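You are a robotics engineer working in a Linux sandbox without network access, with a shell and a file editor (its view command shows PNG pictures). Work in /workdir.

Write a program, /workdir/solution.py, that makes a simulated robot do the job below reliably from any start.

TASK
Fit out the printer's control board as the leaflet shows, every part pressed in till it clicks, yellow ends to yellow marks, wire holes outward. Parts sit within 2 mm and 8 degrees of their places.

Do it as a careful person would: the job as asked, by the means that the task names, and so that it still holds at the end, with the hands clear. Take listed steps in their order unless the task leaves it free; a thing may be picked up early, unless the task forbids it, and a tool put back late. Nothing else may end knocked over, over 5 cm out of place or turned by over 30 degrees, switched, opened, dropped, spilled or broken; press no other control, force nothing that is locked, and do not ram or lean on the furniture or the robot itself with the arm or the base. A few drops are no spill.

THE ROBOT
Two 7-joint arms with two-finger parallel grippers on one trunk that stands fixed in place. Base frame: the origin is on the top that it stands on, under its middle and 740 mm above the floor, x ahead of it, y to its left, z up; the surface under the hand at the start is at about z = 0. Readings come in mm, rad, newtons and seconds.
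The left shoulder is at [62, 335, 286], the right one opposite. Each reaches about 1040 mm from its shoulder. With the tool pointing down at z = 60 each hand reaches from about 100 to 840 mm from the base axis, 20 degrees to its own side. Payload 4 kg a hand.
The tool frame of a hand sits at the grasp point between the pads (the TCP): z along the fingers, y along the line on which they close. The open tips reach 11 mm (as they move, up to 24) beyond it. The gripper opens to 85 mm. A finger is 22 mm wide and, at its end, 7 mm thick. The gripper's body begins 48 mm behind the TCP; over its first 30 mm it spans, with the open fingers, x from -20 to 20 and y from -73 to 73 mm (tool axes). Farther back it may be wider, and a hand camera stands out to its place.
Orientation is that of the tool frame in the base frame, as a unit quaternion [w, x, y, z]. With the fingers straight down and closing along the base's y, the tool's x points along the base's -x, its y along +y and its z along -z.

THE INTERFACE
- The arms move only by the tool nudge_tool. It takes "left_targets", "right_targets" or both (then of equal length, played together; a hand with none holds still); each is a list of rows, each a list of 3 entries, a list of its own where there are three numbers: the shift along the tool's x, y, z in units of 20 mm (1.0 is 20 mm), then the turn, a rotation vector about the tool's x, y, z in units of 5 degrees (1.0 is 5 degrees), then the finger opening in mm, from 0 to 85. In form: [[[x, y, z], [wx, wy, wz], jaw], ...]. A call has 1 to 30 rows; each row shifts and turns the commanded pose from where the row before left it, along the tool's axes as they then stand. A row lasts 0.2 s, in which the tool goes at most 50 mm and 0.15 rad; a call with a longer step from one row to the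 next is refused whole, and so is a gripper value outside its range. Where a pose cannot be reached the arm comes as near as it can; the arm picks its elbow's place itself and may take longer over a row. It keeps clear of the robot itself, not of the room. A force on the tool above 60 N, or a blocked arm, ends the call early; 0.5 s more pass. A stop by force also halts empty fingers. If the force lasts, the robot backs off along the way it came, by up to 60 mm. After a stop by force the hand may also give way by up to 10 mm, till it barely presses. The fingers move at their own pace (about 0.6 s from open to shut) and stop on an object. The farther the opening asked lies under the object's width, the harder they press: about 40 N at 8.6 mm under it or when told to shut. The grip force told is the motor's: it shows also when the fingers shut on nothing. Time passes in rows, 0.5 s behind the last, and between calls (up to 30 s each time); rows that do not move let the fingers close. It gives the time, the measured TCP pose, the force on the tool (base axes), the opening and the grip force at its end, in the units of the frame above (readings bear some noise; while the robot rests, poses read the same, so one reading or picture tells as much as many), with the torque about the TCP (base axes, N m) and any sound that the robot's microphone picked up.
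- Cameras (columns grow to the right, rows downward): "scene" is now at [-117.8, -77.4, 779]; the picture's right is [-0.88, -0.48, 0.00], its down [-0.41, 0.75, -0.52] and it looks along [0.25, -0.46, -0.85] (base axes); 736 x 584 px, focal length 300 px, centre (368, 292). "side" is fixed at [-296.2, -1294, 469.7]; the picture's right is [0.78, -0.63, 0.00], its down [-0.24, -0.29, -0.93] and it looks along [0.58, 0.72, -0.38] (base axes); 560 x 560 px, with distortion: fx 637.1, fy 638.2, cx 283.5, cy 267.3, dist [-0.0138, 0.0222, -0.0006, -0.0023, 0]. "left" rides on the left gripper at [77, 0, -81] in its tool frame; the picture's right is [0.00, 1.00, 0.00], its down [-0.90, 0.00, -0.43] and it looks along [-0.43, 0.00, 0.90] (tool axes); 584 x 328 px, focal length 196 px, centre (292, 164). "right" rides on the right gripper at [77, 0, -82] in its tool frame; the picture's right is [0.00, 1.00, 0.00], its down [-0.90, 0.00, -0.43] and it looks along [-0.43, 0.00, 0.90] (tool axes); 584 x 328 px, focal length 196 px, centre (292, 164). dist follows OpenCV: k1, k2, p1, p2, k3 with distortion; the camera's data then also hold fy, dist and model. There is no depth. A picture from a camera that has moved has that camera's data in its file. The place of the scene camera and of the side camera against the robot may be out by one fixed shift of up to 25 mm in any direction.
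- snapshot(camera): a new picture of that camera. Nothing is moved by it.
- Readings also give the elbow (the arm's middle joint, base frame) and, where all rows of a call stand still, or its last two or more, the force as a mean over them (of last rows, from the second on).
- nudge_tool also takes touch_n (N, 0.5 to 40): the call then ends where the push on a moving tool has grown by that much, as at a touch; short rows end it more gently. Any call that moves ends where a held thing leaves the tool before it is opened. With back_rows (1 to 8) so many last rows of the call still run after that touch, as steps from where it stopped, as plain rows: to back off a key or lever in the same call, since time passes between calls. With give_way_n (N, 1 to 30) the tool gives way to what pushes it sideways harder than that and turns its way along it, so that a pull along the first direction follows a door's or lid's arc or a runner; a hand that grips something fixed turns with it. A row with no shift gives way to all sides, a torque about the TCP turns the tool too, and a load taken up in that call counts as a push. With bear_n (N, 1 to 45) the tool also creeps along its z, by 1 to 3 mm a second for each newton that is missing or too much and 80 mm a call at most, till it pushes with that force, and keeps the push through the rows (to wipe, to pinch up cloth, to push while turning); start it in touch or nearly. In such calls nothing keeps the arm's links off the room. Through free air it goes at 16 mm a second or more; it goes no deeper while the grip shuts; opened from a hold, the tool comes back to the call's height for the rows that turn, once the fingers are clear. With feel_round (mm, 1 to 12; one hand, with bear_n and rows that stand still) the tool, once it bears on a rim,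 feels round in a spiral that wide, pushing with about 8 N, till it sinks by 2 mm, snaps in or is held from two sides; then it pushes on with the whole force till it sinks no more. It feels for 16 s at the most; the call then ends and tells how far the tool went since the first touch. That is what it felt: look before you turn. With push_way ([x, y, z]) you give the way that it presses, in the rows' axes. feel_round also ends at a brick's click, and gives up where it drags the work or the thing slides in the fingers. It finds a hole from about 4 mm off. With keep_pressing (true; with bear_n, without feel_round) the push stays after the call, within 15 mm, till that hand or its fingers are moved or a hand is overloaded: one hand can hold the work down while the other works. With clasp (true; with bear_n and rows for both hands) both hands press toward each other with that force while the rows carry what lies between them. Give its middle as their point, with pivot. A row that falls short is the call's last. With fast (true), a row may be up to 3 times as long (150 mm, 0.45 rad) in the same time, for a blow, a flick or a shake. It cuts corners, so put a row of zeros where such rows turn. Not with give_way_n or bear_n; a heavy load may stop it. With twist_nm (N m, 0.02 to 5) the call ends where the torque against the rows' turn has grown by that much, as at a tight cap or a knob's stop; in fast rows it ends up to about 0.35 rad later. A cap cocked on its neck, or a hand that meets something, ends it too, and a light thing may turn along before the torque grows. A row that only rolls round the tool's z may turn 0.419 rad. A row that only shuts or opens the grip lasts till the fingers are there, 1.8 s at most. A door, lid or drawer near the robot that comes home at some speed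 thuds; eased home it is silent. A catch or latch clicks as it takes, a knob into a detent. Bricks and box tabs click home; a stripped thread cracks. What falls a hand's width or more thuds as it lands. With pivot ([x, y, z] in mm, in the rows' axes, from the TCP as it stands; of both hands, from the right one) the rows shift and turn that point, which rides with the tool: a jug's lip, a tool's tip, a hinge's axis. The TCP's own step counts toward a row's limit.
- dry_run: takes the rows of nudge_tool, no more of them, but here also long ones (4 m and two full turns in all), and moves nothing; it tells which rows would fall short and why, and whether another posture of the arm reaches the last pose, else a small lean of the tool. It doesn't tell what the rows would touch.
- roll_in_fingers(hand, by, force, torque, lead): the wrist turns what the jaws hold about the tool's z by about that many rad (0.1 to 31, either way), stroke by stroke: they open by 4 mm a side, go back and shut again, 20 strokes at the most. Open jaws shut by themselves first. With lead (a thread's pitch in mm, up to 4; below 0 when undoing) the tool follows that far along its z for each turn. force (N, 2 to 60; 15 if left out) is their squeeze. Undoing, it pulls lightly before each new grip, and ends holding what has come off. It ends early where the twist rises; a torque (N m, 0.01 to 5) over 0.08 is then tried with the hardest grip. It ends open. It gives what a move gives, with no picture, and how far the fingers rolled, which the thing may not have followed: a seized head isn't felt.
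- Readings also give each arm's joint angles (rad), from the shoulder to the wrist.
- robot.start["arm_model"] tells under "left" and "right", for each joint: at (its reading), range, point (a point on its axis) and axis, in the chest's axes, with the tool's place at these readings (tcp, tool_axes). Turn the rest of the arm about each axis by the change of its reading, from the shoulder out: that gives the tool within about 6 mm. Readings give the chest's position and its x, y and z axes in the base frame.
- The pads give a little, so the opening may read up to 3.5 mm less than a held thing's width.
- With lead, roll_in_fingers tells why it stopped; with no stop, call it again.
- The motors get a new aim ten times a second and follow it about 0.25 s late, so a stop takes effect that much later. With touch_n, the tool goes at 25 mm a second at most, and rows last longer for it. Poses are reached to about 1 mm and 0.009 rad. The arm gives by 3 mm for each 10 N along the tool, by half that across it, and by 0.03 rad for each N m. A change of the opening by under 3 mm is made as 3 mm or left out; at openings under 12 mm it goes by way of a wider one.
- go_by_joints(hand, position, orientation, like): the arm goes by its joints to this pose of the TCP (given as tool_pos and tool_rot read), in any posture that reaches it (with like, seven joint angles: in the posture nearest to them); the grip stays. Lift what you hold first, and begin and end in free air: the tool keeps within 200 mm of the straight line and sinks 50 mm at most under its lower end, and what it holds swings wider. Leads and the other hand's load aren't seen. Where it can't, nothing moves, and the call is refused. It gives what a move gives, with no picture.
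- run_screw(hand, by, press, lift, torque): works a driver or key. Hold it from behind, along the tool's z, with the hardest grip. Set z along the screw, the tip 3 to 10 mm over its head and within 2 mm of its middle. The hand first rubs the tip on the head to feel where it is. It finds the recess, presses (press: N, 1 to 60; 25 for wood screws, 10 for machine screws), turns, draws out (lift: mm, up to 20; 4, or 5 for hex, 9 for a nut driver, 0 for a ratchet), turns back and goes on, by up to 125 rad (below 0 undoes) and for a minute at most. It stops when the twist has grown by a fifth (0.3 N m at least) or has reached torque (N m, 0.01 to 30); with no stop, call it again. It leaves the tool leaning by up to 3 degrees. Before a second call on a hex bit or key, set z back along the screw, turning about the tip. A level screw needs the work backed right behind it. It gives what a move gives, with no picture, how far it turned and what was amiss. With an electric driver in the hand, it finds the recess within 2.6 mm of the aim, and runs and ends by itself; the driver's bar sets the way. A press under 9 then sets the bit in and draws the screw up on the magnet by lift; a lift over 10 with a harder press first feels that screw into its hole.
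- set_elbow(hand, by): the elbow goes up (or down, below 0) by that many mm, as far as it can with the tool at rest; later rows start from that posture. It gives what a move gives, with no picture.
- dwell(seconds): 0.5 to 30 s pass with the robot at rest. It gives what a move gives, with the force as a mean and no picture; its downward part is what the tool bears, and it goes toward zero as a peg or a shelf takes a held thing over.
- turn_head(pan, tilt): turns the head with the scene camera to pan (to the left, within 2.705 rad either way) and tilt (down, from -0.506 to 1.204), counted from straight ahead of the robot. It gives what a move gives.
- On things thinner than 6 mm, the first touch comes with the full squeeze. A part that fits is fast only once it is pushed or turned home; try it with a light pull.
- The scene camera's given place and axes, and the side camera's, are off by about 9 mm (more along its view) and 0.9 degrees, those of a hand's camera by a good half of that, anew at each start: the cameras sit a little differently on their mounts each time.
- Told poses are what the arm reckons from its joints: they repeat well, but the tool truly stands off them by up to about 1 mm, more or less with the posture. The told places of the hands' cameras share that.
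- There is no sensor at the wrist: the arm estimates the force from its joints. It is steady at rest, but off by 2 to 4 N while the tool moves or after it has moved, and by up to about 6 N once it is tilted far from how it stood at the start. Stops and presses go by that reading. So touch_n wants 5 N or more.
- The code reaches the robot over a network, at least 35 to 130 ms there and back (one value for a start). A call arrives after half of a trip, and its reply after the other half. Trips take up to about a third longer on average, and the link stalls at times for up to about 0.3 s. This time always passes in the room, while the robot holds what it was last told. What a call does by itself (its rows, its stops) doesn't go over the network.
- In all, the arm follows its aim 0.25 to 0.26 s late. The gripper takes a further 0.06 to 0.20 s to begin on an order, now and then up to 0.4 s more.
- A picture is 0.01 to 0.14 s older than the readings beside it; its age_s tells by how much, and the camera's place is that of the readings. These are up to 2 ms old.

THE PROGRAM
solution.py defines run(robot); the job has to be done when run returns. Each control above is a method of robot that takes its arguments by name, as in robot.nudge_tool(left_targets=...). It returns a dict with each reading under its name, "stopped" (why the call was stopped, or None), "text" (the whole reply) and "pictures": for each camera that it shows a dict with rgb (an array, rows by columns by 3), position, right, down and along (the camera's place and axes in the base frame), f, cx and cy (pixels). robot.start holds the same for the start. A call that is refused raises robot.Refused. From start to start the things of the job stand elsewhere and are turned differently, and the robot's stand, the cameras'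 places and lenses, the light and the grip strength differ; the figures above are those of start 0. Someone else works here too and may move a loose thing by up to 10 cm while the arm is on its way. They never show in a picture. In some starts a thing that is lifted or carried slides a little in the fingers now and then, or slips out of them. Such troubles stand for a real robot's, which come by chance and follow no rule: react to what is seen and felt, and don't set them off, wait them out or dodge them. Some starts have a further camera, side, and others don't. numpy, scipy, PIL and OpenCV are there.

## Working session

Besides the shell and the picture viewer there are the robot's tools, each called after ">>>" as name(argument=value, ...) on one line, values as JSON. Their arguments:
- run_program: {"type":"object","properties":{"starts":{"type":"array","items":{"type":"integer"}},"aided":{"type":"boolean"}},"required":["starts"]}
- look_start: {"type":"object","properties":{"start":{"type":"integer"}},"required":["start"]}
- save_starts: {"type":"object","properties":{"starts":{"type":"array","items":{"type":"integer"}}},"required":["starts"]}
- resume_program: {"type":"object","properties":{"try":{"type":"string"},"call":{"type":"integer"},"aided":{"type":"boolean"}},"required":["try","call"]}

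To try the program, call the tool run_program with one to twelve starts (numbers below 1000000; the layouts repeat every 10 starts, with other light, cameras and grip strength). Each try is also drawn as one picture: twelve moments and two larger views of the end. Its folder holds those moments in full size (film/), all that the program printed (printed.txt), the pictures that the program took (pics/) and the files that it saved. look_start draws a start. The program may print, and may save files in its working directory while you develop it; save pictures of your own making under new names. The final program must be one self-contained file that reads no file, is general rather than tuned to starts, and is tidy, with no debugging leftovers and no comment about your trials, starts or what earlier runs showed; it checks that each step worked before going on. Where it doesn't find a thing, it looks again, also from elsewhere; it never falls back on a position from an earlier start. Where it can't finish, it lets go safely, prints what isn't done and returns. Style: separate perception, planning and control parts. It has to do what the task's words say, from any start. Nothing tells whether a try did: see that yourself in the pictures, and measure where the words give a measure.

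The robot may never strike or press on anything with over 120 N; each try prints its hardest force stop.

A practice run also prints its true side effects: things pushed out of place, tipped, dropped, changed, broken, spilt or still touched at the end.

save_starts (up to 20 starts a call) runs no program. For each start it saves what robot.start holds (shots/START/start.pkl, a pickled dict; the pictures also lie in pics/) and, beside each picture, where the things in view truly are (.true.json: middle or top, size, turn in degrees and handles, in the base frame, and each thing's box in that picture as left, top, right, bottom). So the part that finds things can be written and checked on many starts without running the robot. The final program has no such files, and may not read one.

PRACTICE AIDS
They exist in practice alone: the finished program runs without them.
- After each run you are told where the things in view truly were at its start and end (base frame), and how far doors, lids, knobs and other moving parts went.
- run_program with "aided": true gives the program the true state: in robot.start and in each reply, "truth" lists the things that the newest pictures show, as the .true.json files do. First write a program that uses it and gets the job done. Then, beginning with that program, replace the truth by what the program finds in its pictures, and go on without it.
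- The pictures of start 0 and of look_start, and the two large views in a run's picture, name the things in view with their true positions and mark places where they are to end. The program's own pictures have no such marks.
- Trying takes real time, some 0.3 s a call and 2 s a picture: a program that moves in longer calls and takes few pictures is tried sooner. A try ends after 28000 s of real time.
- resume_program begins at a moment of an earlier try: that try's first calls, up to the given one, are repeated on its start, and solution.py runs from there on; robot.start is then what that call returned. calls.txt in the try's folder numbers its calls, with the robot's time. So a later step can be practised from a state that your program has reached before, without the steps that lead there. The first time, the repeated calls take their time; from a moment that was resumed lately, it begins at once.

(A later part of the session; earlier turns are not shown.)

```bash
cd /workdir; cat src/g_moves.py src/g_views.py src/h_control.py
```

```text
# ======================================================================================
# Planning: moves that take a part from where it lies to its seat
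# ======================================================================================

PICK_OPENING, NARROW_OPENING, RELEASE_OPENING = 6.0, 2.5, 2.5
EXTRA_MOVE = 3.0
YAWS = np.array([turn(EZ, a) for a in range(0, 360, 15)])


@dataclass(eq=False)
class Part:
    """A part on the bench. Till it is read from near by it has no kind: it is the blob seen from `distance`."""
    pose: np.ndarray = None
    size: np.ndarray = None
    likeness: dict = None
    distance: float = np.inf
    kind: Kind = None
    seat: Seat = None
    failures: list = field(default_factory=list)

    def take(self, blob):
        self.pose, self.size, self.kind, self.distance = blob.pose, blob.size, None, blob.distance
        self.likeness = {kind: blob.likeness(kind) for kind in KINDS}
        return self

    def forget(self):
        """Keeps only that something lies here."""
        if self.kind:
            (x, y), size, angle = cv2.minAreaRect(apply(self.pose, self.kind.hull)[:, :2].astype(np.float32))
            self.pose, self.size = shift(x, y, 9) @ turn(EZ, angle + 90 * (size[0] > size[1])), np.sort(size)
            self.kind, self.distance = None, np.inf

    @property
    def centre(self):
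        return apply(self.pose, self.kind.middle) if self.kind else self.pose[:3, 3]

    @property
    def long(self):
        return self.kind is BRIDGE if self.kind else self.size[1] > LONGEST_SMALL_PART

    def solids(self):
        if self.kind is None:
            half = self.size / 2 + 3
            return Solids.block((*-half, -9), (*half, 31 if self.long else 15), self.pose)
        if self.seat or self.long:
            return Solids.of(self.kind.body, self.pose)
        return Solids.block(self.kind.shape.outline[0] - 0.7, self.kind.shape.outline[-1] + 0.7, self.pose)


@dataclass
class Bench:
    """All that is known of the bench: tall furniture, the board, the holders, the parts and bare spots."""
    furniture: Solids
    board: np.ndarray = None
    holders: list = field(default_factory=list)
    parts: list = field(default_factory=list)
    spots: np.ndarray = None

    def loose(self):
        return [part for part in self.parts if not part.seat]

    def clutter(self, without=None):
        groups = [part.solids() for part in self.parts if part is not without] + [Solids.of(HOLDER, at) for at in self.holders]
        if self.board is not None:
            groups += [Solids.of(PLATE, self.board), Solids.of(BOARD, self.board)]
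        return Solids(item for solids in groups for item in solids.items)

    def seated_outlines(self, without=None):
        return [corners for part in self.parts if part.seat and part is not without for corners in part.solids().corners()]


@dataclass
class Move:
    """One pick and place: the part goes from `start` to `end`, into the seat if one is given."""
    hand: str
    grasp: Grasp
    start: np.ndarray
    end: np.ndarray
    cost: float
    seat: Seat = None
    opening: float = PICK_OPENING


def bench_top(at):
    """The top near a pose. The finger tips may come closer to it than to other things."""
    return Solids.block((-160, -160, -30), (160, 160, -1.1), shift(at[0, 3], at[1, 3], 0))


def hover_over(tools):
    return shift(0, 0, 4) @ tools @ shift(0, 0, -32)


def body_balls(gap):
    balls = hand_balls(gap)
    return balls[balls[:, 3] > 0]


def clears_top(tool, gap):
    balls = placed(body_balls(gap), tool)
    return (balls[:, 2] - balls[:, 3]).min() > 4


def both_ways(found):
    return [grasp for one in found for grasp in (one, one.flipped())]


@functools.lru_cache(maxsize=None)
def turnovers(kind, first, second):
    """Grasps that take a part from one of its rests to another, on the open bench."""
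    rests = kind.steady_rests[first], kind.steady_rests[second]
    found = grasps(kind, [(rest, bench_top(rest), PICK_OPENING) for rest in rests])
    return [g for g in both_ways(found) if all(clears_top(rest @ g.tool, g.handle.width + 12) for rest in rests)]


class MovePlanner:
    """Finds the next move of one part: into its seat, or to a spot where it can be taken better."""

    def __init__(self, bench, motions, hand_costs, part, seat):
        self.bench, self.motions, self.hand_costs = bench, motions, hand_costs
        self.part, self.seat, self.kind = part, seat, part.kind
        self.clutter = bench.clutter(without=part)
        self.goals = [bench.board @ seat.pose @ turn(EZ, a) for a in (0, 180)[:1 + self.kind.reversible]]

    def strain(self, hand, tools, gap):
        """For tool poses, a cost that grows as the hand gets cramped; infinite where it doesn't fit."""
        motion, out = self.motions[hand], np.full(len(tools), np.inf)
        slack = np.minimum(motion.chain.wrist_slack(tools), motion.chain.wrist_slack(hover_over(tools)))
        keep = np.flatnonzero(slack > 0)
        if len(keep):
            body = body_balls(gap)
            balls = np.concatenate([placed(body, tools[keep]), placed(body[body[:, 3] > 10], hover_over(tools[keep]))], 1)
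            low = np.minimum(self.clutter.clearance(balls, 12).min(1), (balls[..., 2] - balls[..., 3]).min(1))
            tall = np.minimum(self.bench.furniture.clearance(balls).min(1), ball_gaps(balls, motion.other))
            tall = np.minimum(tall, ball_gaps(balls, motion.chain.column))
            cost = sum(np.maximum(1 - room / ample, 0) ** 2 for room, ample in ((low, 8), (tall, 35), (slack[keep], 30)))
            out[keep] = np.where((low > 1.5) & (tall > 7), 2 * cost, np.inf)
        return out

    def reaches(self, hand, tool):
        motion = self.motions[hand]
        return all(len(motion.ranked(at, np.zeros(7))) for at in (tool, hover_over(tool)))

    def _rate(self, hand, found, at, opening):
        tools = np.array([at @ grasp.tool for grasp in found]).reshape(-1, 4, 4)
        widths = np.array([grasp.handle.width for grasp in found])
        costs = np.zeros(len(found))
        for width in set(widths):
            costs[widths == width] = self.strain(hand, tools[widths == width], width + 2 * opening)
        return costs

    def _own_cost(self, hand, grasp):
        """A grasp's cost, raised where one like it has failed on this part."""
        like = [move for move in self.part.failures if move.hand == hand and apart(move.grasp.tool, grasp.tool)[1] < 14]
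        return grasp.cost + self.hand_costs[hand] + 1.5 * len(like)

    def _options(self, found, ends, hands=HANDS, count=5):
        """The best few (cost, hand, grasp) that fit at all the ends (pose, opening)."""
        rated = []
        for hand in hands:
            costs = np.array([self._own_cost(hand, grasp) for grasp in found]) + sum(self._rate(hand, found, *end) for end in ends)
            rated += [(cost, hand, grasp) for cost, grasp in zip(costs, found) if np.isfinite(cost)]
        rated.sort(key=lambda option: option[0])
        usable = (o for o in rated if all(self.reaches(o[1], at @ o[2].tool) for at, _ in ends))
        return list(itertools.islice(usable, count))

    def _here(self, opening):
        return self.part.pose, self.clutter + bench_top(self.part.pose), opening

    def _direct(self, opening):
        moves = []
        for goal in self.goals:
            found = both_ways(grasps(self.kind, [self._here(opening), (goal, self.clutter, RELEASE_OPENING)], seating=True))
            for cost, hand, grasp in self._options(found, [(self.part.pose, opening), (goal, RELEASE_OPENING)], count=1):
                moves.append(Move(hand, grasp, self.part.pose, goal, cost, self.seat, opening))
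        return min(moves, key=lambda move: move.cost, default=None)

    def _onward(self):
        """For each steady rest the best ways on from it: (cost to the end, hand, grasp)."""
        rests = self.kind.steady_rests
        ways = [[] for _ in rests]
        for rest, out in zip(rests, ways):
            for goal in self.goals:
                found = grasps(self.kind, [(rest, bench_top(rest), PICK_OPENING), (goal, self.clutter, RELEASE_OPENING)], seating=True)
                found = [g for g in both_ways(found) if clears_top(rest @ g.tool, g.handle.width + 12)]
                for hand in HANDS:
                    out += self._options(found, [(goal, RELEASE_OPENING)], [hand], 3)
        finish = [min(out, key=lambda way: way[0], default=None) for out in ways]
        for first, second in itertools.product(range(len(rests)), repeat=2):
            if finish[second]:
                cost, hand, _ = finish[second]
                ways[first] += [(cost + EXTRA_MOVE + g.cost, hand, g) for g in turnovers(self.kind, first, second)[:3]]
        return [sorted(out, key=lambda way: way[0])[:7] for out in ways]

    def _spots(self):
        spots = np.c_[self.bench.spots, np.zeros((len(self.bench.spots), 2))]
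        room = (self.clutter + self.bench.furniture).clearance(spots + (0, 0, 8, 0), 150)
        spots = spots[room > (40 if self.kind is not BRIDGE else 30), :3]
        return spots[np.argsort(np.linalg.norm(spots - self.bench.board[:3, 3], axis=1))]

    def _set_down(self, hand, grasp, rest, ways):
        """The best (cost, pose) for laying the part down so that one of the ways on can follow."""
        spots = self._spots[self.motions[hand].chain.in_range(self._spots)]
        spots = spots[np.unique(np.geomspace(1, len(spots), 36).astype(int) - 1)] if len(spots) else spots
        poses = np.array([shift(spot) @ YAWS @ rest for spot in spots]).reshape(-1, 4, 4)
        if not len(poses):
            return None
        room = (self.clutter + self.bench.furniture).clearance(placed(self.kind.balls(), poses)).min(1)
        cost = np.where(room > 14, np.linalg.norm(poses[:, :2, 3] - self.bench.board[:2, 3], axis=1) / 800, np.inf)
        cost += self.strain(hand, poses @ grasp.tool, grasp.handle.width + 2 * PICK_OPENING)
        poses, cost = poses[np.isfinite(cost)], cost[np.isfinite(cost)]
        best = None
        for onward, next_hand, next_grasp in ways:
            if best and onward + cost.min() > best[0] - 0.2:
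                break
            total = cost + onward + sum(self.strain(next_hand, turned @ next_grasp.tool, next_grasp.handle.width + 12) / 2
                                        for turned in (poses @ shift(-3, -3, 0), poses @ shift(3, 3, 0)))
            for i in np.argsort(total)[:8]:
                if total[i] < (best[0] if best else np.inf) and self.reaches(hand, poses[i] @ grasp.tool) \
                        and self.reaches(next_hand, poses[i] @ next_grasp.tool):
                    best = total[i], poses[i]
        return best

    def _staged(self, opening, to_beat):
        firsts, best = [], None
        for rest, ways in zip(self.kind.steady_rests, self._onward):
            if ways and EXTRA_MOVE + ways[0][0] < to_beat:
                found = both_ways(grasps(self.kind, [self._here(opening), (rest, bench_top(rest), PICK_OPENING)]))
                found = [g for g in found if clears_top(rest @ g.tool, g.handle.width + 12)]
                for hand in HANDS:
                    firsts += [(EXTRA_MOVE + cost, hand, grasp, rest, ways)
                               for cost, _, grasp in self._options(found, [(self.part.pose, opening)], [hand], 2)]
        for cost, hand, grasp, rest, ways in sorted(firsts, key=lambda first: first[0] + first[4][0][0]):
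            if cost + ways[0][0] > (best.cost - 0.6 if best else to_beat):
                break
            place = self._set_down(hand, grasp, rest, ways)
            if place and cost + place[0] < (best.cost if best else to_beat):
                best = Move(hand, grasp, self.part.pose, place[1], cost + place[0], None, opening)
        return best

    def move_aside(self):
        """A move that takes the part out of another's way."""
        return self._staged(PICK_OPENING, np.inf) or self._staged(NARROW_OPENING, np.inf)

    def next_move(self):
        for opening in (PICK_OPENING, NARROW_OPENING):
            direct = self._direct(opening)
            if direct and direct.cost < EXTRA_MOVE + 1:
                return direct
            move = self._staged(opening, direct.cost if direct else np.inf) or direct
            if move:
                return move
        return None


# ======================================================================================
# Planning: where to look from
# ======================================================================================

NEAR_RAYS = ((0, -0.3), (-0.7, -0.2), (0.7, -0.2), (0, -0.58), (0, 0.3))
WIDE_RAYS = ((0, -0.35),)


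class Vantages:
    """Tool poses from which a hand's camera sees a point along one of its rays, from `depth` or farther."""

    TURNS = np.array([tool_pointing(azimuth, lean) for azimuth in range(0, 360, 30) for lean in (-45, -25.5, 0, 20)])

    def __init__(self, motion, mount, blockers, target, depth, rays):
        self.motion, self.taken = motion, []
        cameras, hand = self.TURNS @ mount, placed(motion.hand, self.TURNS)
        hangs = cameras[:, 2, 3] - (hand[..., 2] - hand[..., 3]).min(1)
        tools, ways, depths = [], [], []
        for ray, lowest in itertools.product(rays, (40, 85, 150)):
            way = cameras[:, :3, :3] @ np.r_[ray, 1]
            far = np.maximum(depth + lowest - 40, (lowest + hangs - target[2]) / np.maximum(-way[:, 2], 0.1))
            tools.append(self.TURNS.copy())
            tools[-1][:, :3, 3] = target - far[:, None] * way - cameras[:, :3, 3]
            ways.append(way)
            depths.append(far)
        tools, ways, depths = np.concatenate(tools), np.concatenate(ways), np.concatenate(depths)
        lengths = np.linalg.norm(ways, axis=1)
        sights, lengths = ways / lengths[:, None], lengths * depths
        keep = (sights[:, 2] < -0.6) & (motion.chain.wrist_slack(tools) > 8)
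        self.tools, self.sights, lengths, depths = tools[keep], sights[keep], lengths[keep], depths[keep]
        self.costs = depths / 50
        if keep.any():
            room = motion.hand_room(self.tools, low=True)
            along = np.geomspace(16, lengths, 12).T[..., None]
            line = np.concatenate([target - along * self.sights[:, None], np.zeros_like(along)], -1)
            robot = ball_gaps(line, np.vstack([motion.chain.column, motion.other]))
            hidden = np.clip(1 - blockers.clearance(line).min(1) / 7, 0, 2) + 3 * np.clip(1 - robot / 15, 0, 2)
            self.costs += np.where(room > 12, 2 * np.maximum(1 - room / 30, 0), np.inf) + 1.5 * hidden

    def next(self, tool, q, by_turn=False):
        """The next pose: near the present one, and unlike those taken in its line of sight or else in its turn."""
        if not len(self.tools):
            return None

        def degrees_from(other):
            return np.degrees(np.arccos(np.clip(((self.tools[:, :3, :3] * other[:3, :3]).sum((1, 2)) - 1) / 2, -1, 1)))
        turns, mm = degrees_from(tool), np.linalg.norm(self.tools[:, :3, 3] - tool[:3, 3], axis=1)
        costs = self.costs + turns / 120 + mm / 800
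        if self.taken and by_turn:
            costs -= 6 * np.minimum(np.min([degrees_from(self.tools[i]) for i in self.taken], axis=0) / 80, 1)
        elif self.taken:
            angles = np.degrees(np.arccos(np.clip(self.sights @ self.sights[self.taken].T, -1, 1))).min(1)
            costs += 0.7 * (turns > 45) - 4 * np.minimum(angles / 45, 1)
        for i in np.argsort(costs)[:60]:
            usable = np.isfinite(self.costs[i]) and len(self.motion.ranked(self.tools[i], q))
            self.costs[i] = np.inf
            if usable:
                self.taken.append(i)
                return self.tools[i]
        return None


def overhead_poses(motion, mount, tool, x, y, height):
    """Tool poses whose camera looks straight down on a strip across the bench, the handiest first."""
    tools = []
    for side, ahead, up in itertools.product((-1, 1), (0, 40, 80, -40), (0, 50)):
        turned = tool_pointing(90 * side, -25.5)
        at = shift(np.array([x + ahead, y - side * height / 3, height + up]) - apply(turned, mount[:3, 3])) @ turned
        tools.append((abs(ahead) / 40 + up / 40 + apart(tool, at)[1] / 120, at))
    return (at for _, at in sorted(tools, key=lambda t: t[0])
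            if motion.hand_room([at])[0] > 20 and len(motion.ranked(at, np.zeros(7), 20)))


# ======================================================================================
# Control: moving an arm
# ======================================================================================

class Trouble(Exception):
    """A step did not go as planned."""


class NoWay(Trouble):
    """An arm did not get to a pose."""


class NotFound(Trouble):
    """A part was looked for in vain."""


class Dropped(Trouble):
    """A held part left the fingers."""


class Arm:
    """One arm: its readings, its camera and its plain moves."""

    def __init__(self, robot, readings, hand):
        self.robot, self.readings, self.hand = robot, readings, hand
        self.chain = Chain(robot.start['arm_model'][hand], np.array(readings['chest position']))
        self.jaw = min(85.0, self.gap)
        self.load = self.held_gap = None
        self.camera = HandCamera(hand)
        self.reading_offsets = []

    def _reading(self, name):
        return np.array(self.readings[f'{self.hand}_{name}'], float)

    @property
    def tool(self):
        w, x, y, z = self._reading('tool_rot')
        return pose(Rotation.from_quat([x, y, z, w]).as_matrix(), self._reading('tool_pos'))

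    @property
    def joints(self):
        return self._reading('joint angles')

    @property
    def gap(self):
        return float(self._reading('finger_gap'))

    @property
    def force(self):
        return self._reading('wrist_force')

    def balls(self):
        """The whole arm as balls."""
        hand = hand_balls(self.gap)
        links = self.chain.link_balls(self.chain.forward(self.joints)[0])[0]
        return np.vstack([self.chain.column, links, placed(hand[hand[:, 3] > 7], self.tool)])

    def _call(self, control, **arguments):
        try:
            reply = getattr(self.robot, control)(**arguments)
        except self.robot.Refused as refusal:
            raise NoWay(f'{control} was refused: {refusal}') from None
        self.readings.update(reply)
        if self.load is not None and self.gap < self.held_gap - max(1.8, 0.55 * (self.held_gap - self.jaw)):
            self.load = None
            raise Dropped(f'the {self.hand} hand lost its part')
        return reply

    def run_rows(self, steps, **options):
        """Steps are poses, each relative to the one before."""
        rows = [[(v[:3] / 20).tolist(), (np.degrees(v[3:]) / 5).tolist(), float(self.jaw)] for v in map(untwist, steps)]
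        return self._call('nudge_tool', **{f'{self.hand}_targets': rows}, **options)

    def follow(self, tools, **options):
        """Goes through the poses, one row each."""
        for i in range(0, len(tools), 30):
            part = [tools[i - 1] if i else self.tool] + list(tools[i:i + 30])
            reply = self.run_rows([inverse(a) @ b for a, b in zip(part, part[1:])], **options)
            if reply['stopped']:
                break
        return reply

    def line(self, goal, step=45.0, **options):
        return self.follow(straight(self.tool, goal, step), **options)

    def feel_along(self, tools, force):
        """Goes through the poses up to a touch, which counts once it is felt twice. Gives the way that is left."""
        stopped = self.follow(tools, touch_n=force)['stopped']
        if stopped and apart(self.tool, tools[-1])[0] > 1.5:
            nearest = np.argmin([apart(self.tool, tool)[0] for tool in tools])
            self.line(blend(self.tool, tools[0], min(1, 2 / (apart(self.tool, tools[0])[0] + 0.1))))
            self.follow(tools[nearest:], touch_n=force)
        return apart(self.tool, tools[-1])[0]

    def settle_at(self, goal, within=0.12):
        """Takes out what is left of the way to a pose."""
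        for _ in range(3):
            mm, degrees = apart(self.tool, goal)
            if mm < within and degrees < 2 * within:
                break
            self.line(goal, 10)

    def swing(self, postures):
        """Goes through the postures by the joints, in steps short enough to be taken straight."""
        for goal in postures:
            for q in self.chain.split(self.joints, goal):
                reply = self._go_by_joints(q)
                if reply['stopped'] or np.abs(self.joints - q).max() > 0.45:
                    raise Trouble(f'the {self.hand} arm did not get to its posture: {reply["stopped"]}')

    def _go_by_joints(self, q):
        """Where the robot refuses this, the tool is led along the same way row by row."""
        tools = self.chain.forward(np.linspace(self.joints, q, 9)[1:])[2]
        x, y, z, w = Rotation.from_matrix(tools[-1, :3, :3]).as_quat().tolist()
        try:
            return self._call('go_by_joints', hand=self.hand, position=tools[-1, :3, 3].tolist(),
                              orientation=[w, x, y, z], like=q.tolist())
        except NoWay:
            return self.follow([tool for a, b in zip([self.tool, *tools], tools) for tool in straight(a, b)])

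    def open_to(self, gap):
        self.jaw, self.load = float(np.clip(gap, 0, 85)), None
        for _ in range(2):
            if abs(self.gap - self.jaw) > 1.5:
                self.run_rows([np.eye(4)] * 2)

    def grip(self, width):
        self.jaw = max(0.0, width - 10.0)
        self.run_rows([np.eye(4)] * 3)
        self.held_gap = self.gap

    def press(self, way, force, **options):
        """Pushes along a way given in the base frame."""
        return self.run_rows([np.eye(4)] * 4, bear_n=force, push_way=(way @ self.tool[:3, :3]).tolist(), **options)

    def look(self, robot_balls):
        """A new picture; the camera's told pose is the finer reading of where the hand is."""
        picture = self.robot.snapshot(camera=self.hand)['pictures'][self.hand]
        left, _, right = np.linalg.svd(np.c_[picture['right'], picture['down'], picture['along']])
        tool = pose(left @ right, picture['position']) @ inverse(CAMERA_MOUNT)
        self.reading_offsets.append(self.tool[:3, 3] - tool[:3, 3])
        tool = shift(np.median(self.reading_offsets, axis=0)) @ tool
        return self.camera.view(picture, tool, self.gap, robot_balls)


def other_hand(hand):
    return HANDS[hand == HANDS[0]]


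class Crew:
    """Both arms. One works while the other waits out on its own side."""

    def __init__(self, robot, bench):
        readings = dict(robot.start)
        self.bench = bench
        self.arms = {hand: Arm(robot, readings, hand) for hand in HANDS}
        self.parked = set()

    def motion(self, hand, foreseen=False):
        """The planner for one arm; if `foreseen`, with the other arm taken to be out of the way."""
        arm, other = self.arms[hand], self.arms[other_hand(hand)]
        balls = other.chain.column if foreseen and other.hand not in self.parked else other.balls()
        return Motion(arm.chain, self.bench.furniture, self.bench.clutter(), np.vstack([balls, HEAD_POST]), arm.gap, arm.load)

    def look(self, hand):
        return self.arms[hand].look(np.vstack([self.arms[hand].chain.column, self.arms[other_hand(hand)].balls(), HEAD_POST]))

    def go(self, hand, goal):
        self.park(other_hand(hand))
        self.parked.discard(hand)
        self._travel(hand, goal)

    def park(self, hand):
        if hand in self.parked:
            return
        arm = self.arms[hand]
        side = np.sign(arm.chain.shoulder[1])
        poses = [shift(170, side * 740, 380) @ tool_pointing(azimuth, 0) for azimuth in range(0, 360, 90)]
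        for goal in sorted(poses, key=lambda at: apart(at, arm.tool)[1]):
            with contextlib.suppress(NoWay):
                self._travel(hand, goal)
                self.parked.add(hand)
                return

    def _travel(self, hand, goal):
        arm, trouble = self.arms[hand], None
        for _ in range(3):
            legs = self.motion(hand).plan(arm.tool, arm.joints, goal)
            if legs is None:
                break
            try:
                for how, way in legs:
                    if how == 'swing':
                        arm.swing(way)
                    elif max(apart(arm.tool, way)) > 0.5 and arm.line(way)['stopped']:
                        raise Trouble(f'the {hand} arm was stopped: {arm.readings["stopped"]}')
            except Dropped:
                raise
            except Trouble as stop:
                trouble = stop
            if max(apart(arm.tool, goal)) < 3:
                return
        raise NoWay(f'the {hand} hand found no way to {goal[:3, 3].round()}' + (f' ({trouble})' if trouble else ''))
```

```bash
cd /workdir; cat src/i_scout.py src/j_work.py
```

```text
# ======================================================================================
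# Control: looking over the bench
# ======================================================================================

STRIP = 200.0
UNSEEN_FURNITURE = Solids.block((335, -2000, 0), (900, 2000, 190)) + Solids.block((450, -2000, 0), (900, 2000, 280))
GOOD_READING, FAIR_READING = 0.5, 0.3


class Scout:
    """Leads the hand cameras over the bench and keeps the account of what lies there."""

    def __init__(self, crew, bench, head_picture):
        self.crew, self.bench, self.top = crew, bench, TopMap()
        eye, along = np.array(head_picture['position']), np.array(head_picture['along'])
        self.middle = float(np.clip(eye[1] - along[1] * eye[2] / min(along[2], -0.3), -700, 700))
        self.main = 'right' if self.middle < 0 else 'left'
        self.lost_at = []

    def survey(self):
        """Finds the board, the holders, the furniture and the parts that show from above."""
        hand, strips, board = self.main, {}, None
        self.crew.arms[hand].open_to(85)
        ways = np.sign(self.middle - self.crew.arms[hand].tool[1, 3]) * np.array([-2, -1, 0, 1, 2, 3, 4, 5, -3, -4, -5])
        for count, y in enumerate(self.middle + STRIP * ways):
            strips[y] = self._overhead(hand, 240, y, 330) if abs(y) < 1050 else None
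            if count >= 4 and strips[y] or count == 4:
                board = find_board([view for view in strips.values() if view])
                if board is not None:
                    break
        if board is None:
            raise Trouble('the board was not found')
        self.bench.board, self.middle = board, board[1, 3]
        for y in np.r_[min(strips) - STRIP * np.arange(1, 4), max(strips) + STRIP * np.arange(1, 4)]:
            if abs(y - self.middle) < WORK_SPAN + 40:
                strips[y] = self._overhead(hand, 240, y, 330)
        self.calibrate(hand)
        views = [self.crew.arms[hand].camera.revised(view) for view in strips.values() if view]
        self.bench.holders = find_holders(views)
        self.bench.furniture = Solids()
        for view in views:
            self.note(view)
        self.bench.furniture = self.top.furniture(self.bench.clutter())
        self.bench.parts = [part for part in self.bench.parts if self._in_work_area(part.centre)]

    def calibrate(self, hand):
        """Finds out, from views of the board, how a hand's camera sits on its mount."""
        arm = self.crew.arms[hand]
        if arm.camera.calibrated:
            return
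        first = not self.crew.arms[other_hand(hand)].camera.calibrated
        views = list(itertools.islice(self._views(hand, self.bench.board[:3, 3], 175, WIDE_RAYS, by_turn=True), 6))
        if len(views) < 2:
            raise Trouble(f'the {hand} camera could not be brought over the board')
        for _ in range(2):
            arm.camera.mount, board, arm.camera.blur = calibrate(views, self.bench.board, 20 if first else 1)
            self.bench.board = board if first else self.bench.board
            views = [arm.camera.revised(view) for view in views]
        arm.camera.calibrated = True

    def _overhead(self, hand, x, y, height):
        arm = self.crew.arms[hand]
        for tool in itertools.islice(overhead_poses(self.crew.motion(hand, True), arm.camera.mount, arm.tool, x, y, height), 3):
            with contextlib.suppress(NoWay):
                self.crew.go(hand, tool)
                return self.crew.look(hand)
        return None

    def _views(self, hand, target, depth, rays, part=None, by_turn=False):
        """Views of a point from ever new sides."""
        arm = self.crew.arms[hand]
        arm.open_to(85)
        vantages = Vantages(self.crew.motion(hand, True), arm.camera.mount,
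                            self.bench.clutter(part) + self.bench.furniture, target, depth, rays)
        for _ in range(14):
            tool = vantages.next(arm.tool, arm.joints, by_turn)
            if tool is None:
                return
            try:
                self.crew.go(hand, tool)
            except NoWay:
                vantages.taken.pop()
            else:
                yield self.crew.look(hand)

    def _any_views(self, target, depth, rays, part=None):
        """Views by the main hand, and where that has none by the other."""
        for hand in (self.main, other_hand(self.main)):
            self.calibrate(hand)
            yield from self._views(hand, target, depth, rays, part)

    def _in_work_area(self, point):
        return (OPEN_ZONE[0] - 30 < point[0] < 560 and abs(point[1] - self.middle) < WORK_SPAN + 40
                and self.bench.furniture.clearance(np.r_[point, 0])[()] > -10)

    def note(self, view):
        """Enters the parts that a view shows anew and strikes out those that are gone. Gives the view's blobs."""
        bench, bare = self.bench, bare_top(view)
        self.top.add(view, bare)
        bench.spots = self.top.spots(self.middle)
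        eye = view.camera[:3, 3]
        blobs = find_blobs(view, bare, bench.board, bench.holders, cover(view, bench.seated_outlines(), 3))
        blobs = [blob for blob in blobs if self._in_work_area(blob.pose[:3, 3]) and unit(eye - blob.pose[:3, 3])[2] > 0.5]
        plain, known = bare | is_pink(view.rgb), np.zeros_like(bare)
        for part in bench.loose():
            corners = part.solids().corners()
            mask = cover(view, corners)
            own = [blob for blob in blobs if blob.share_in(mask) > 0.3]
            if not own and view.shows(corners.reshape(-1, 3)).all() and plain[mask].mean() > 0.95:
                self.lose(part)
                continue
            nearest = min(own, key=lambda blob: np.linalg.norm(blob.pose[:3, 3] - part.centre), default=None)
            if nearest and part.kind is None and nearest.whole and nearest.distance < part.distance - 20:
                part.take(nearest)
            known |= cover(view, part.solids().corners(), 3)
        bench.parts += [Part().take(blob) for blob in blobs if blob.share_in(known) < 0.3]
        return blobs

    def lose(self, part):
        if part in self.bench.parts:
            self.bench.parts.remove(part)
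            self.lost_at.append(part.centre)

    def inspect(self, part):
        """Reads the kind and pose of a part, and of those close to it, from near by."""
        part.forget()
        seen, sure = [], False
        rays = WIDE_RAYS + ((-0.45, -0.35), (0.45, -0.35)) if part.long else NEAR_RAYS
        for view in self._any_views(part.centre, 165 if part.long else 105, rays, part):
            seen.append(self.note(view))
            if part not in self.bench.parts:
                return
            if len(seen) in (3, 5):
                sure = self._read(part, seen)
            if sure or len(seen) == 5:
                break
        if part.kind is None:
            part.likeness, part.distance = dict.fromkeys(KINDS, 0.0), 0.0
            if not self._blobs_of(part, seen):
                self.lose(part)
        for other in self.bench.loose():
            if other.kind is None and other is not part and other.solids().clearance(np.r_[part.centre, 0], 99)[()] < 45:
                self._read(other, seen)

    @staticmethod
    def _blobs_of(part, seen):
        def off(blob):
            return np.linalg.norm((blob.pose[:3, 3] - part.centre)[:2])
        nearest = [min(blobs, key=off) for blobs in seen if blobs]
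        return sorted((blob for blob in nearest if off(blob) < (70 if part.long else 20)), key=lambda blob: not blob.whole)

    def _read(self, part, seen):
        """Sets the part's kind and pose if the views allow; tells whether they leave no doubt."""
        blobs = self._blobs_of(part, seen)
        if len(blobs) < 2:
            return False
        likeness = {kind: np.mean([blob.likeness(kind) for blob in blobs]) for kind in KINDS}
        kinds = [kind for kind in KINDS if likeness[kind] > max(0.4, max(likeness.values()) - 0.25)]
        kinds = [BRIDGE] if BRIDGE in kinds else kinds
        if not kinds:
            return False
        centre = crossing(blobs)
        leaning = bool(self.bench.clutter(part).clearance(np.r_[centre, 0])[()] < 15) and not part.long
        levels = [0.0] + [HOLDER.high[0, 2], BOARD_HEIGHT + PLATE.high[0, 2]] * leaning
        readings = recognise(blobs, kinds, levels, leaning)
        if readings[0].explained < GOOD_READING and not leaning and not part.long:
            readings = sorted(readings + recognise(blobs, kinds, levels, True), key=lambda reading: reading.cost)
        best = readings[0]
        if best.explained > FAIR_READING:
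            part.kind, part.pose, part.likeness = best.kind, best.pose, likeness
        rivals = [r for r in readings[1:] if r.kind is not best.kind or not same_pose(best.kind, r.pose, best.pose)]
        return best.explained > GOOD_READING and len(blobs) > 2 and all(r.cost > 1.06 * best.cost for r in rivals)

    def find(self, kind):
        """A loose part of this kind whose pose is known."""
        searches = self._searches(kind)
        while True:
            known = [part for part in self.bench.loose() if part.kind is kind]
            likely = [part for part in self.bench.loose() if part.kind is None
                      and part.likeness[kind] > max(0.45, max(part.likeness.values()) - 0.2)]
            if known and (not likely or min(len(part.failures) for part in known) < 2):
                return min(reversed(known), key=lambda part: len(part.failures))
            if likely:
                self.inspect(max(likely, key=lambda part: part.likeness[kind] - len(part.failures)))
            elif not next(searches, False):
                raise NotFound(f'no {kind.name} was found')

    def _searches(self, kind):
        """Ever wider looks for a part that is missing."""
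        while self.lost_at:
            for view in itertools.islice(self._any_views(np.r_[self.lost_at.pop()[:2], 10], 220, WIDE_RAYS), 2):
                self.note(view)
                yield True
        tried = []
        for _ in range(8):
            cells = self.top.unseen(self.middle)
            robot = np.vstack([arm.chain.column[:1] for arm in self.crew.arms.values()] + [HEAD_POST[:1]] + tried)
            cells = np.c_[cells, np.zeros(len(cells))]
            cells = cells[(ball_gaps(cells[:, None], robot) > 12) & (self.bench.furniture.clearance(cells + (0, 0, 9, 0)) > 0)]
            if not len(cells):
                break
            tried.append(cells[np.abs(cells[:, 1] - self.middle).argmin()] + (0, 0, 0, 25))
            for view in itertools.islice(self._any_views(tried[-1][:3], 200, WIDE_RAYS), 1):
                self.note(view)
                yield True
        for part in self.bench.loose():
            part.distance = np.inf
        for y in self.middle + 150 * np.array([0, -1, -2, -3, 1, 2, 3]):
            view = self._overhead(self.main, 220, y, 250)
            if view:
                self.note(view)
                yield True
        for part in sorted(self.bench.loose(), key=lambda part: -part.likeness[kind])[:4]:
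            self.inspect(part)
            yield True


# ======================================================================================
# Control: picking, laying down and pressing in
# ======================================================================================

PROBE_FORCE, PRESS_FORCE = 15.0, 34.0


def clicked(reply):
    return bool(reply.get('heard')) and 'thud' not in str(reply['heard'])


class Handling:
    """Carries out one move of one part."""

    def __init__(self, crew, scout, part, move):
        self.crew, self.scout, self.bench = crew, scout, crew.bench
        self.part, self.move, self.kind, self.handle = part, move, part.kind, move.grasp.handle
        self.arm, self.held = crew.arms[move.hand], None

    def carry_out(self):
        self._pick()
        try:
            if self.move.seat:
                self._insert()
            else:
                self._lay_down(self.move.end)
        except Dropped:
            self.scout.lost_at.append(self.arm.tool[:3, 3])
            raise
        except Trouble:
            if self.arm.load is not None:
                self._put_back()
            raise

    def _look(self):
        return self.crew.look(self.arm.hand)

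    def _go(self, tool):
        self.crew.go(self.arm.hand, tool)

    def _tool_for(self, at, height=0.0):
        """The tool pose that has the held part so high over a pose."""
        return shift(0, 0, height) @ at @ inverse(self.held)

    def _confirm(self, view, least):
        """Refines the lying part's pose from a view."""
        reading = confirm(self.kind, self.part.pose, view)
        if reading.explained < least or not same_pose(self.kind, reading.pose, self.part.pose, 4, 10):
            return False
        self.part.pose = reading.pose
        return True

    def _pick(self):
        arm, part, grasp = self.arm, self.part, self.move.grasp
        self.scout.calibrate(arm.hand)
        self.crew.park(other_hand(arm.hand))
        arm.open_to(self.handle.width + 2 * self.move.opening)
        self._go(hover_over(part.pose @ grasp.tool))
        if not self._confirm(self._look(), 0.2):
            part.forget()
            raise Trouble(f'the {self.kind.name} no longer lies as it was seen')
        tool = part.pose @ grasp.tool
        arm.feel_along([shift(0, 0, up) @ tool @ shift(0, 0, -back) for up, back in ((3, 26), (2, 20), (1, 14), (0.5, 9), (0, 5), (0, 2), (0, 0))], 11)
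        view = self._look()
        self._confirm(view, 0.2)
        if apart(arm.tool, part.pose @ grasp.tool)[0] > 3.5:
            self._let_go_where_it_lies('the fingers did not get round')
        if apart(arm.tool, part.pose @ grasp.tool)[0] > 0.7 and not arm.readings['stopped']:
            arm.line(part.pose @ grasp.tool, 2, touch_n=10)
        self.held = self._squared(inverse(arm.tool) @ part.pose)
        arm.grip(self.handle.width)
        if not -3.6 < arm.gap - self.handle.width < 1.8:
            self._let_go_where_it_lies('the fingers did not close rightly on')
        self.bench.parts.remove(part)
        arm.load = placed(self.kind.balls(), self.held)
        self.picked_at = arm.tool

    def _squared(self, held):
        """The part's pose in the tool once the pads have closed on its handle."""
        middle, axis = apply(held, self.handle.middle), held[:3, self.handle.axis]
        square = pose(Rotation.align_vectors([np.sign(axis[1]) * EY], [axis])[0].as_matrix())
        return shift(middle * (1, 0, 1)) @ square @ shift(-middle) @ held

    def _let_go_where_it_lies(self, why):
        self.arm.open_to(max(self.arm.gap, self.handle.width + 2 * self.move.opening))
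        self.arm.line(hover_over(self.arm.tool), 10)
        self.part.forget()
        raise Trouble(f'{why} the {self.kind.name}')

    def _check_hold(self, view, board):
        """Looks how the part sits in the fingers; gives how far it has slid and turned."""
        reading = read_in_hand(self.kind, self.handle, self.held, view, board)
        return apart(reading.pose @ shift(self.kind.middle), self.held @ shift(self.kind.middle))

    def _lift(self):
        self.arm.line(shift(0, 0, 45) @ self.arm.tool, 15)
        self._check_hold(self._look(), self.bench.board)

    def _lay_down(self, at):
        arm, part = self.arm, self.part
        self._lift()
        self._go(self._tool_for(at, 25))
        self._check_hold(self._look(), self.bench.board)
        arm.feel_along([self._tool_for(at, z) for z in (19, 14, 10, 7, 4.5, 2.5, 1, 0, -0.5)], 10)
        part.pose = self.kind.set_down(at)
        part.pose = shift(*apply(arm.tool @ self.held, self.kind.middle)[:2], 0) @ part.pose
        self.bench.parts.append(part)
        self._release(PICK_OPENING)
        if not self._confirm(self._look(), GOOD_READING):
            part.forget()

    def _put_back(self):
        self._lay_down(self.move.start)
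        self.part.forget()

    def _release(self, opening):
        self.arm.open_to(max(12.0, self.arm.gap + 1 + 2 * opening))
        self.arm.line(hover_over(self.arm.tool), 8)

    def _aim(self, board, doubt):
        """Looks at the board past the held part; gives the view and the board's pose as seen from here."""
        view = without(self._look(), self.bench.seated_outlines())
        held = Solids.of(self.kind.shape, view.tool @ self.held).corners()
        return view, locate_board(board, without(view, held, 4), np.array(self.move.seat.place), doubt)

    def _height(self, goal):
        return (inverse(goal) @ self.arm.tool @ self.held)[2, 3]

    def _insert(self):
        arm, travel = self.arm, self.kind.travel
        in_board = inverse(self.bench.board) @ self.move.end
        self._lift()
        self._go(self._tool_for(self.move.end, travel + 25))
        view, board = self._aim(self.bench.board, 4)
        self._check_hold(view, board)
        arm.feel_along([self._tool_for(board @ in_board, travel + z) for z in (20, 15, 10, 7, 5)], 11)
        view, board = self._aim(board, 1)
        self._check_hold(view, board)
        goal = board @ in_board
        for x, y, spiral in ((0, 0, 0), (0, 0, 4), (1.5, 1.5, 6), (-1.5, -1.5, 6)):
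            arm.settle_at(self._tool_for(goal @ shift(x, y, 0), travel + 3), 0.4)
            reply = arm.press(-EZ, PRESS_FORCE, feel_round=spiral) if spiral else arm.press(-EZ, PROBE_FORCE)
            if not clicked(reply) and self._height(goal) < travel - 1.8:
                reply = arm.press(-EZ, PRESS_FORCE)
            if clicked(reply):
                break
            arm.line(shift(0, 0, travel + 4 - self._height(goal)) @ arm.tool, 4)
        else:
            arm.line(shift(0, 0, 20) @ arm.tool, 8)
            raise Trouble(f'the {self.kind.name} did not click in')
        self.part.pose, self.part.seat, self.move.seat.filled = self.move.end, self.move.seat, True
        self.bench.parts.append(self.part)
        self._release(RELEASE_OPENING)
        read_in_seat(self.kind, goal, without(self._look(), self.bench.seated_outlines(self.part)), board)


# ======================================================================================
# The job
# ======================================================================================

class Job:
    """Fills the board's seats in the leaflet's order."""

    def __init__(self, robot):
        self.bench = Bench(UNSEEN_FURNITURE)
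        self.crew = Crew(robot, self.bench)
        self.scout = Scout(self.crew, self.bench, robot.start['pictures']['scene'])
        self.seats = leaflet_seats()

    def work(self):
        self.scout.survey()
        for _, seats in itertools.groupby(self.seats, key=lambda seat: seat.step):
            seats = list(seats)
            for seat in seats * 2:
                self._fill(seat)

    def _fill(self, seat):
        troubles = 0
        for _ in range(12):
            if seat.filled or troubles == 5:
                return
            try:
                self._next_move(seat)
            except Trouble as trouble:
                print(f'{seat.label}: {trouble}')
                troubles = 5 if isinstance(trouble, NotFound) else troubles + 1

    def _planner(self, part, seat):
        motions = {hand: self.crew.motion(hand, True) for hand in HANDS}
        costs = {hand: 1.2 * (hand != self.scout.main) + 1.0 * (not arm.camera.calibrated) for hand, arm in self.crew.arms.items()}
        return MovePlanner(self.bench, motions, costs, part, seat)

    def _next_move(self, seat):
        part = self.scout.find(seat.kind)
        move = self._planner(part, seat).next_move()
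        if move is None:
            part, move = self._make_room(part)
        try:
            Handling(self.crew, self.scout, part, move).carry_out()
        except Trouble:
            part.failures.append(move)
            raise

    def _make_room(self, part):
        """A neighbour that may be in the way of a part, and the move that takes it aside."""
        def gap(other):
            return other.solids().clearance(np.r_[part.centre, 0], 999)[()]
        for other in sorted((p for p in self.bench.loose() if p is not part and gap(p) < 110), key=gap):
            if other.kind is None:
                self.scout.inspect(other)
                raise Trouble(f'the {part.kind.name} is hemmed in')
            move = self._planner(other, next(seat for seat in self.seats if seat.kind is other.kind)).move_aside()
            if move:
                return other, move
        name = part.kind.name
        part.forget()
        raise Trouble(f'no grasp was found for the {name}')

    def finish(self):
        """Takes both hands clear and tells what is left undone."""
        for hand, arm in self.crew.arms.items():
            with contextlib.suppress(Trouble):
                self.crew.park(hand)
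        undone = [f'{seat.label} ({seat.kind.name})' for seat in self.seats if not seat.filled]
        print('Not fitted: ' + ', '.join(undone) if undone else 'All parts are fitted.')


def run(robot):
    job = Job(robot)
    try:
        job.work()
    except Trouble as trouble:
        print(f'Stopped: {trouble}')
    finally:
        job.finish()
```

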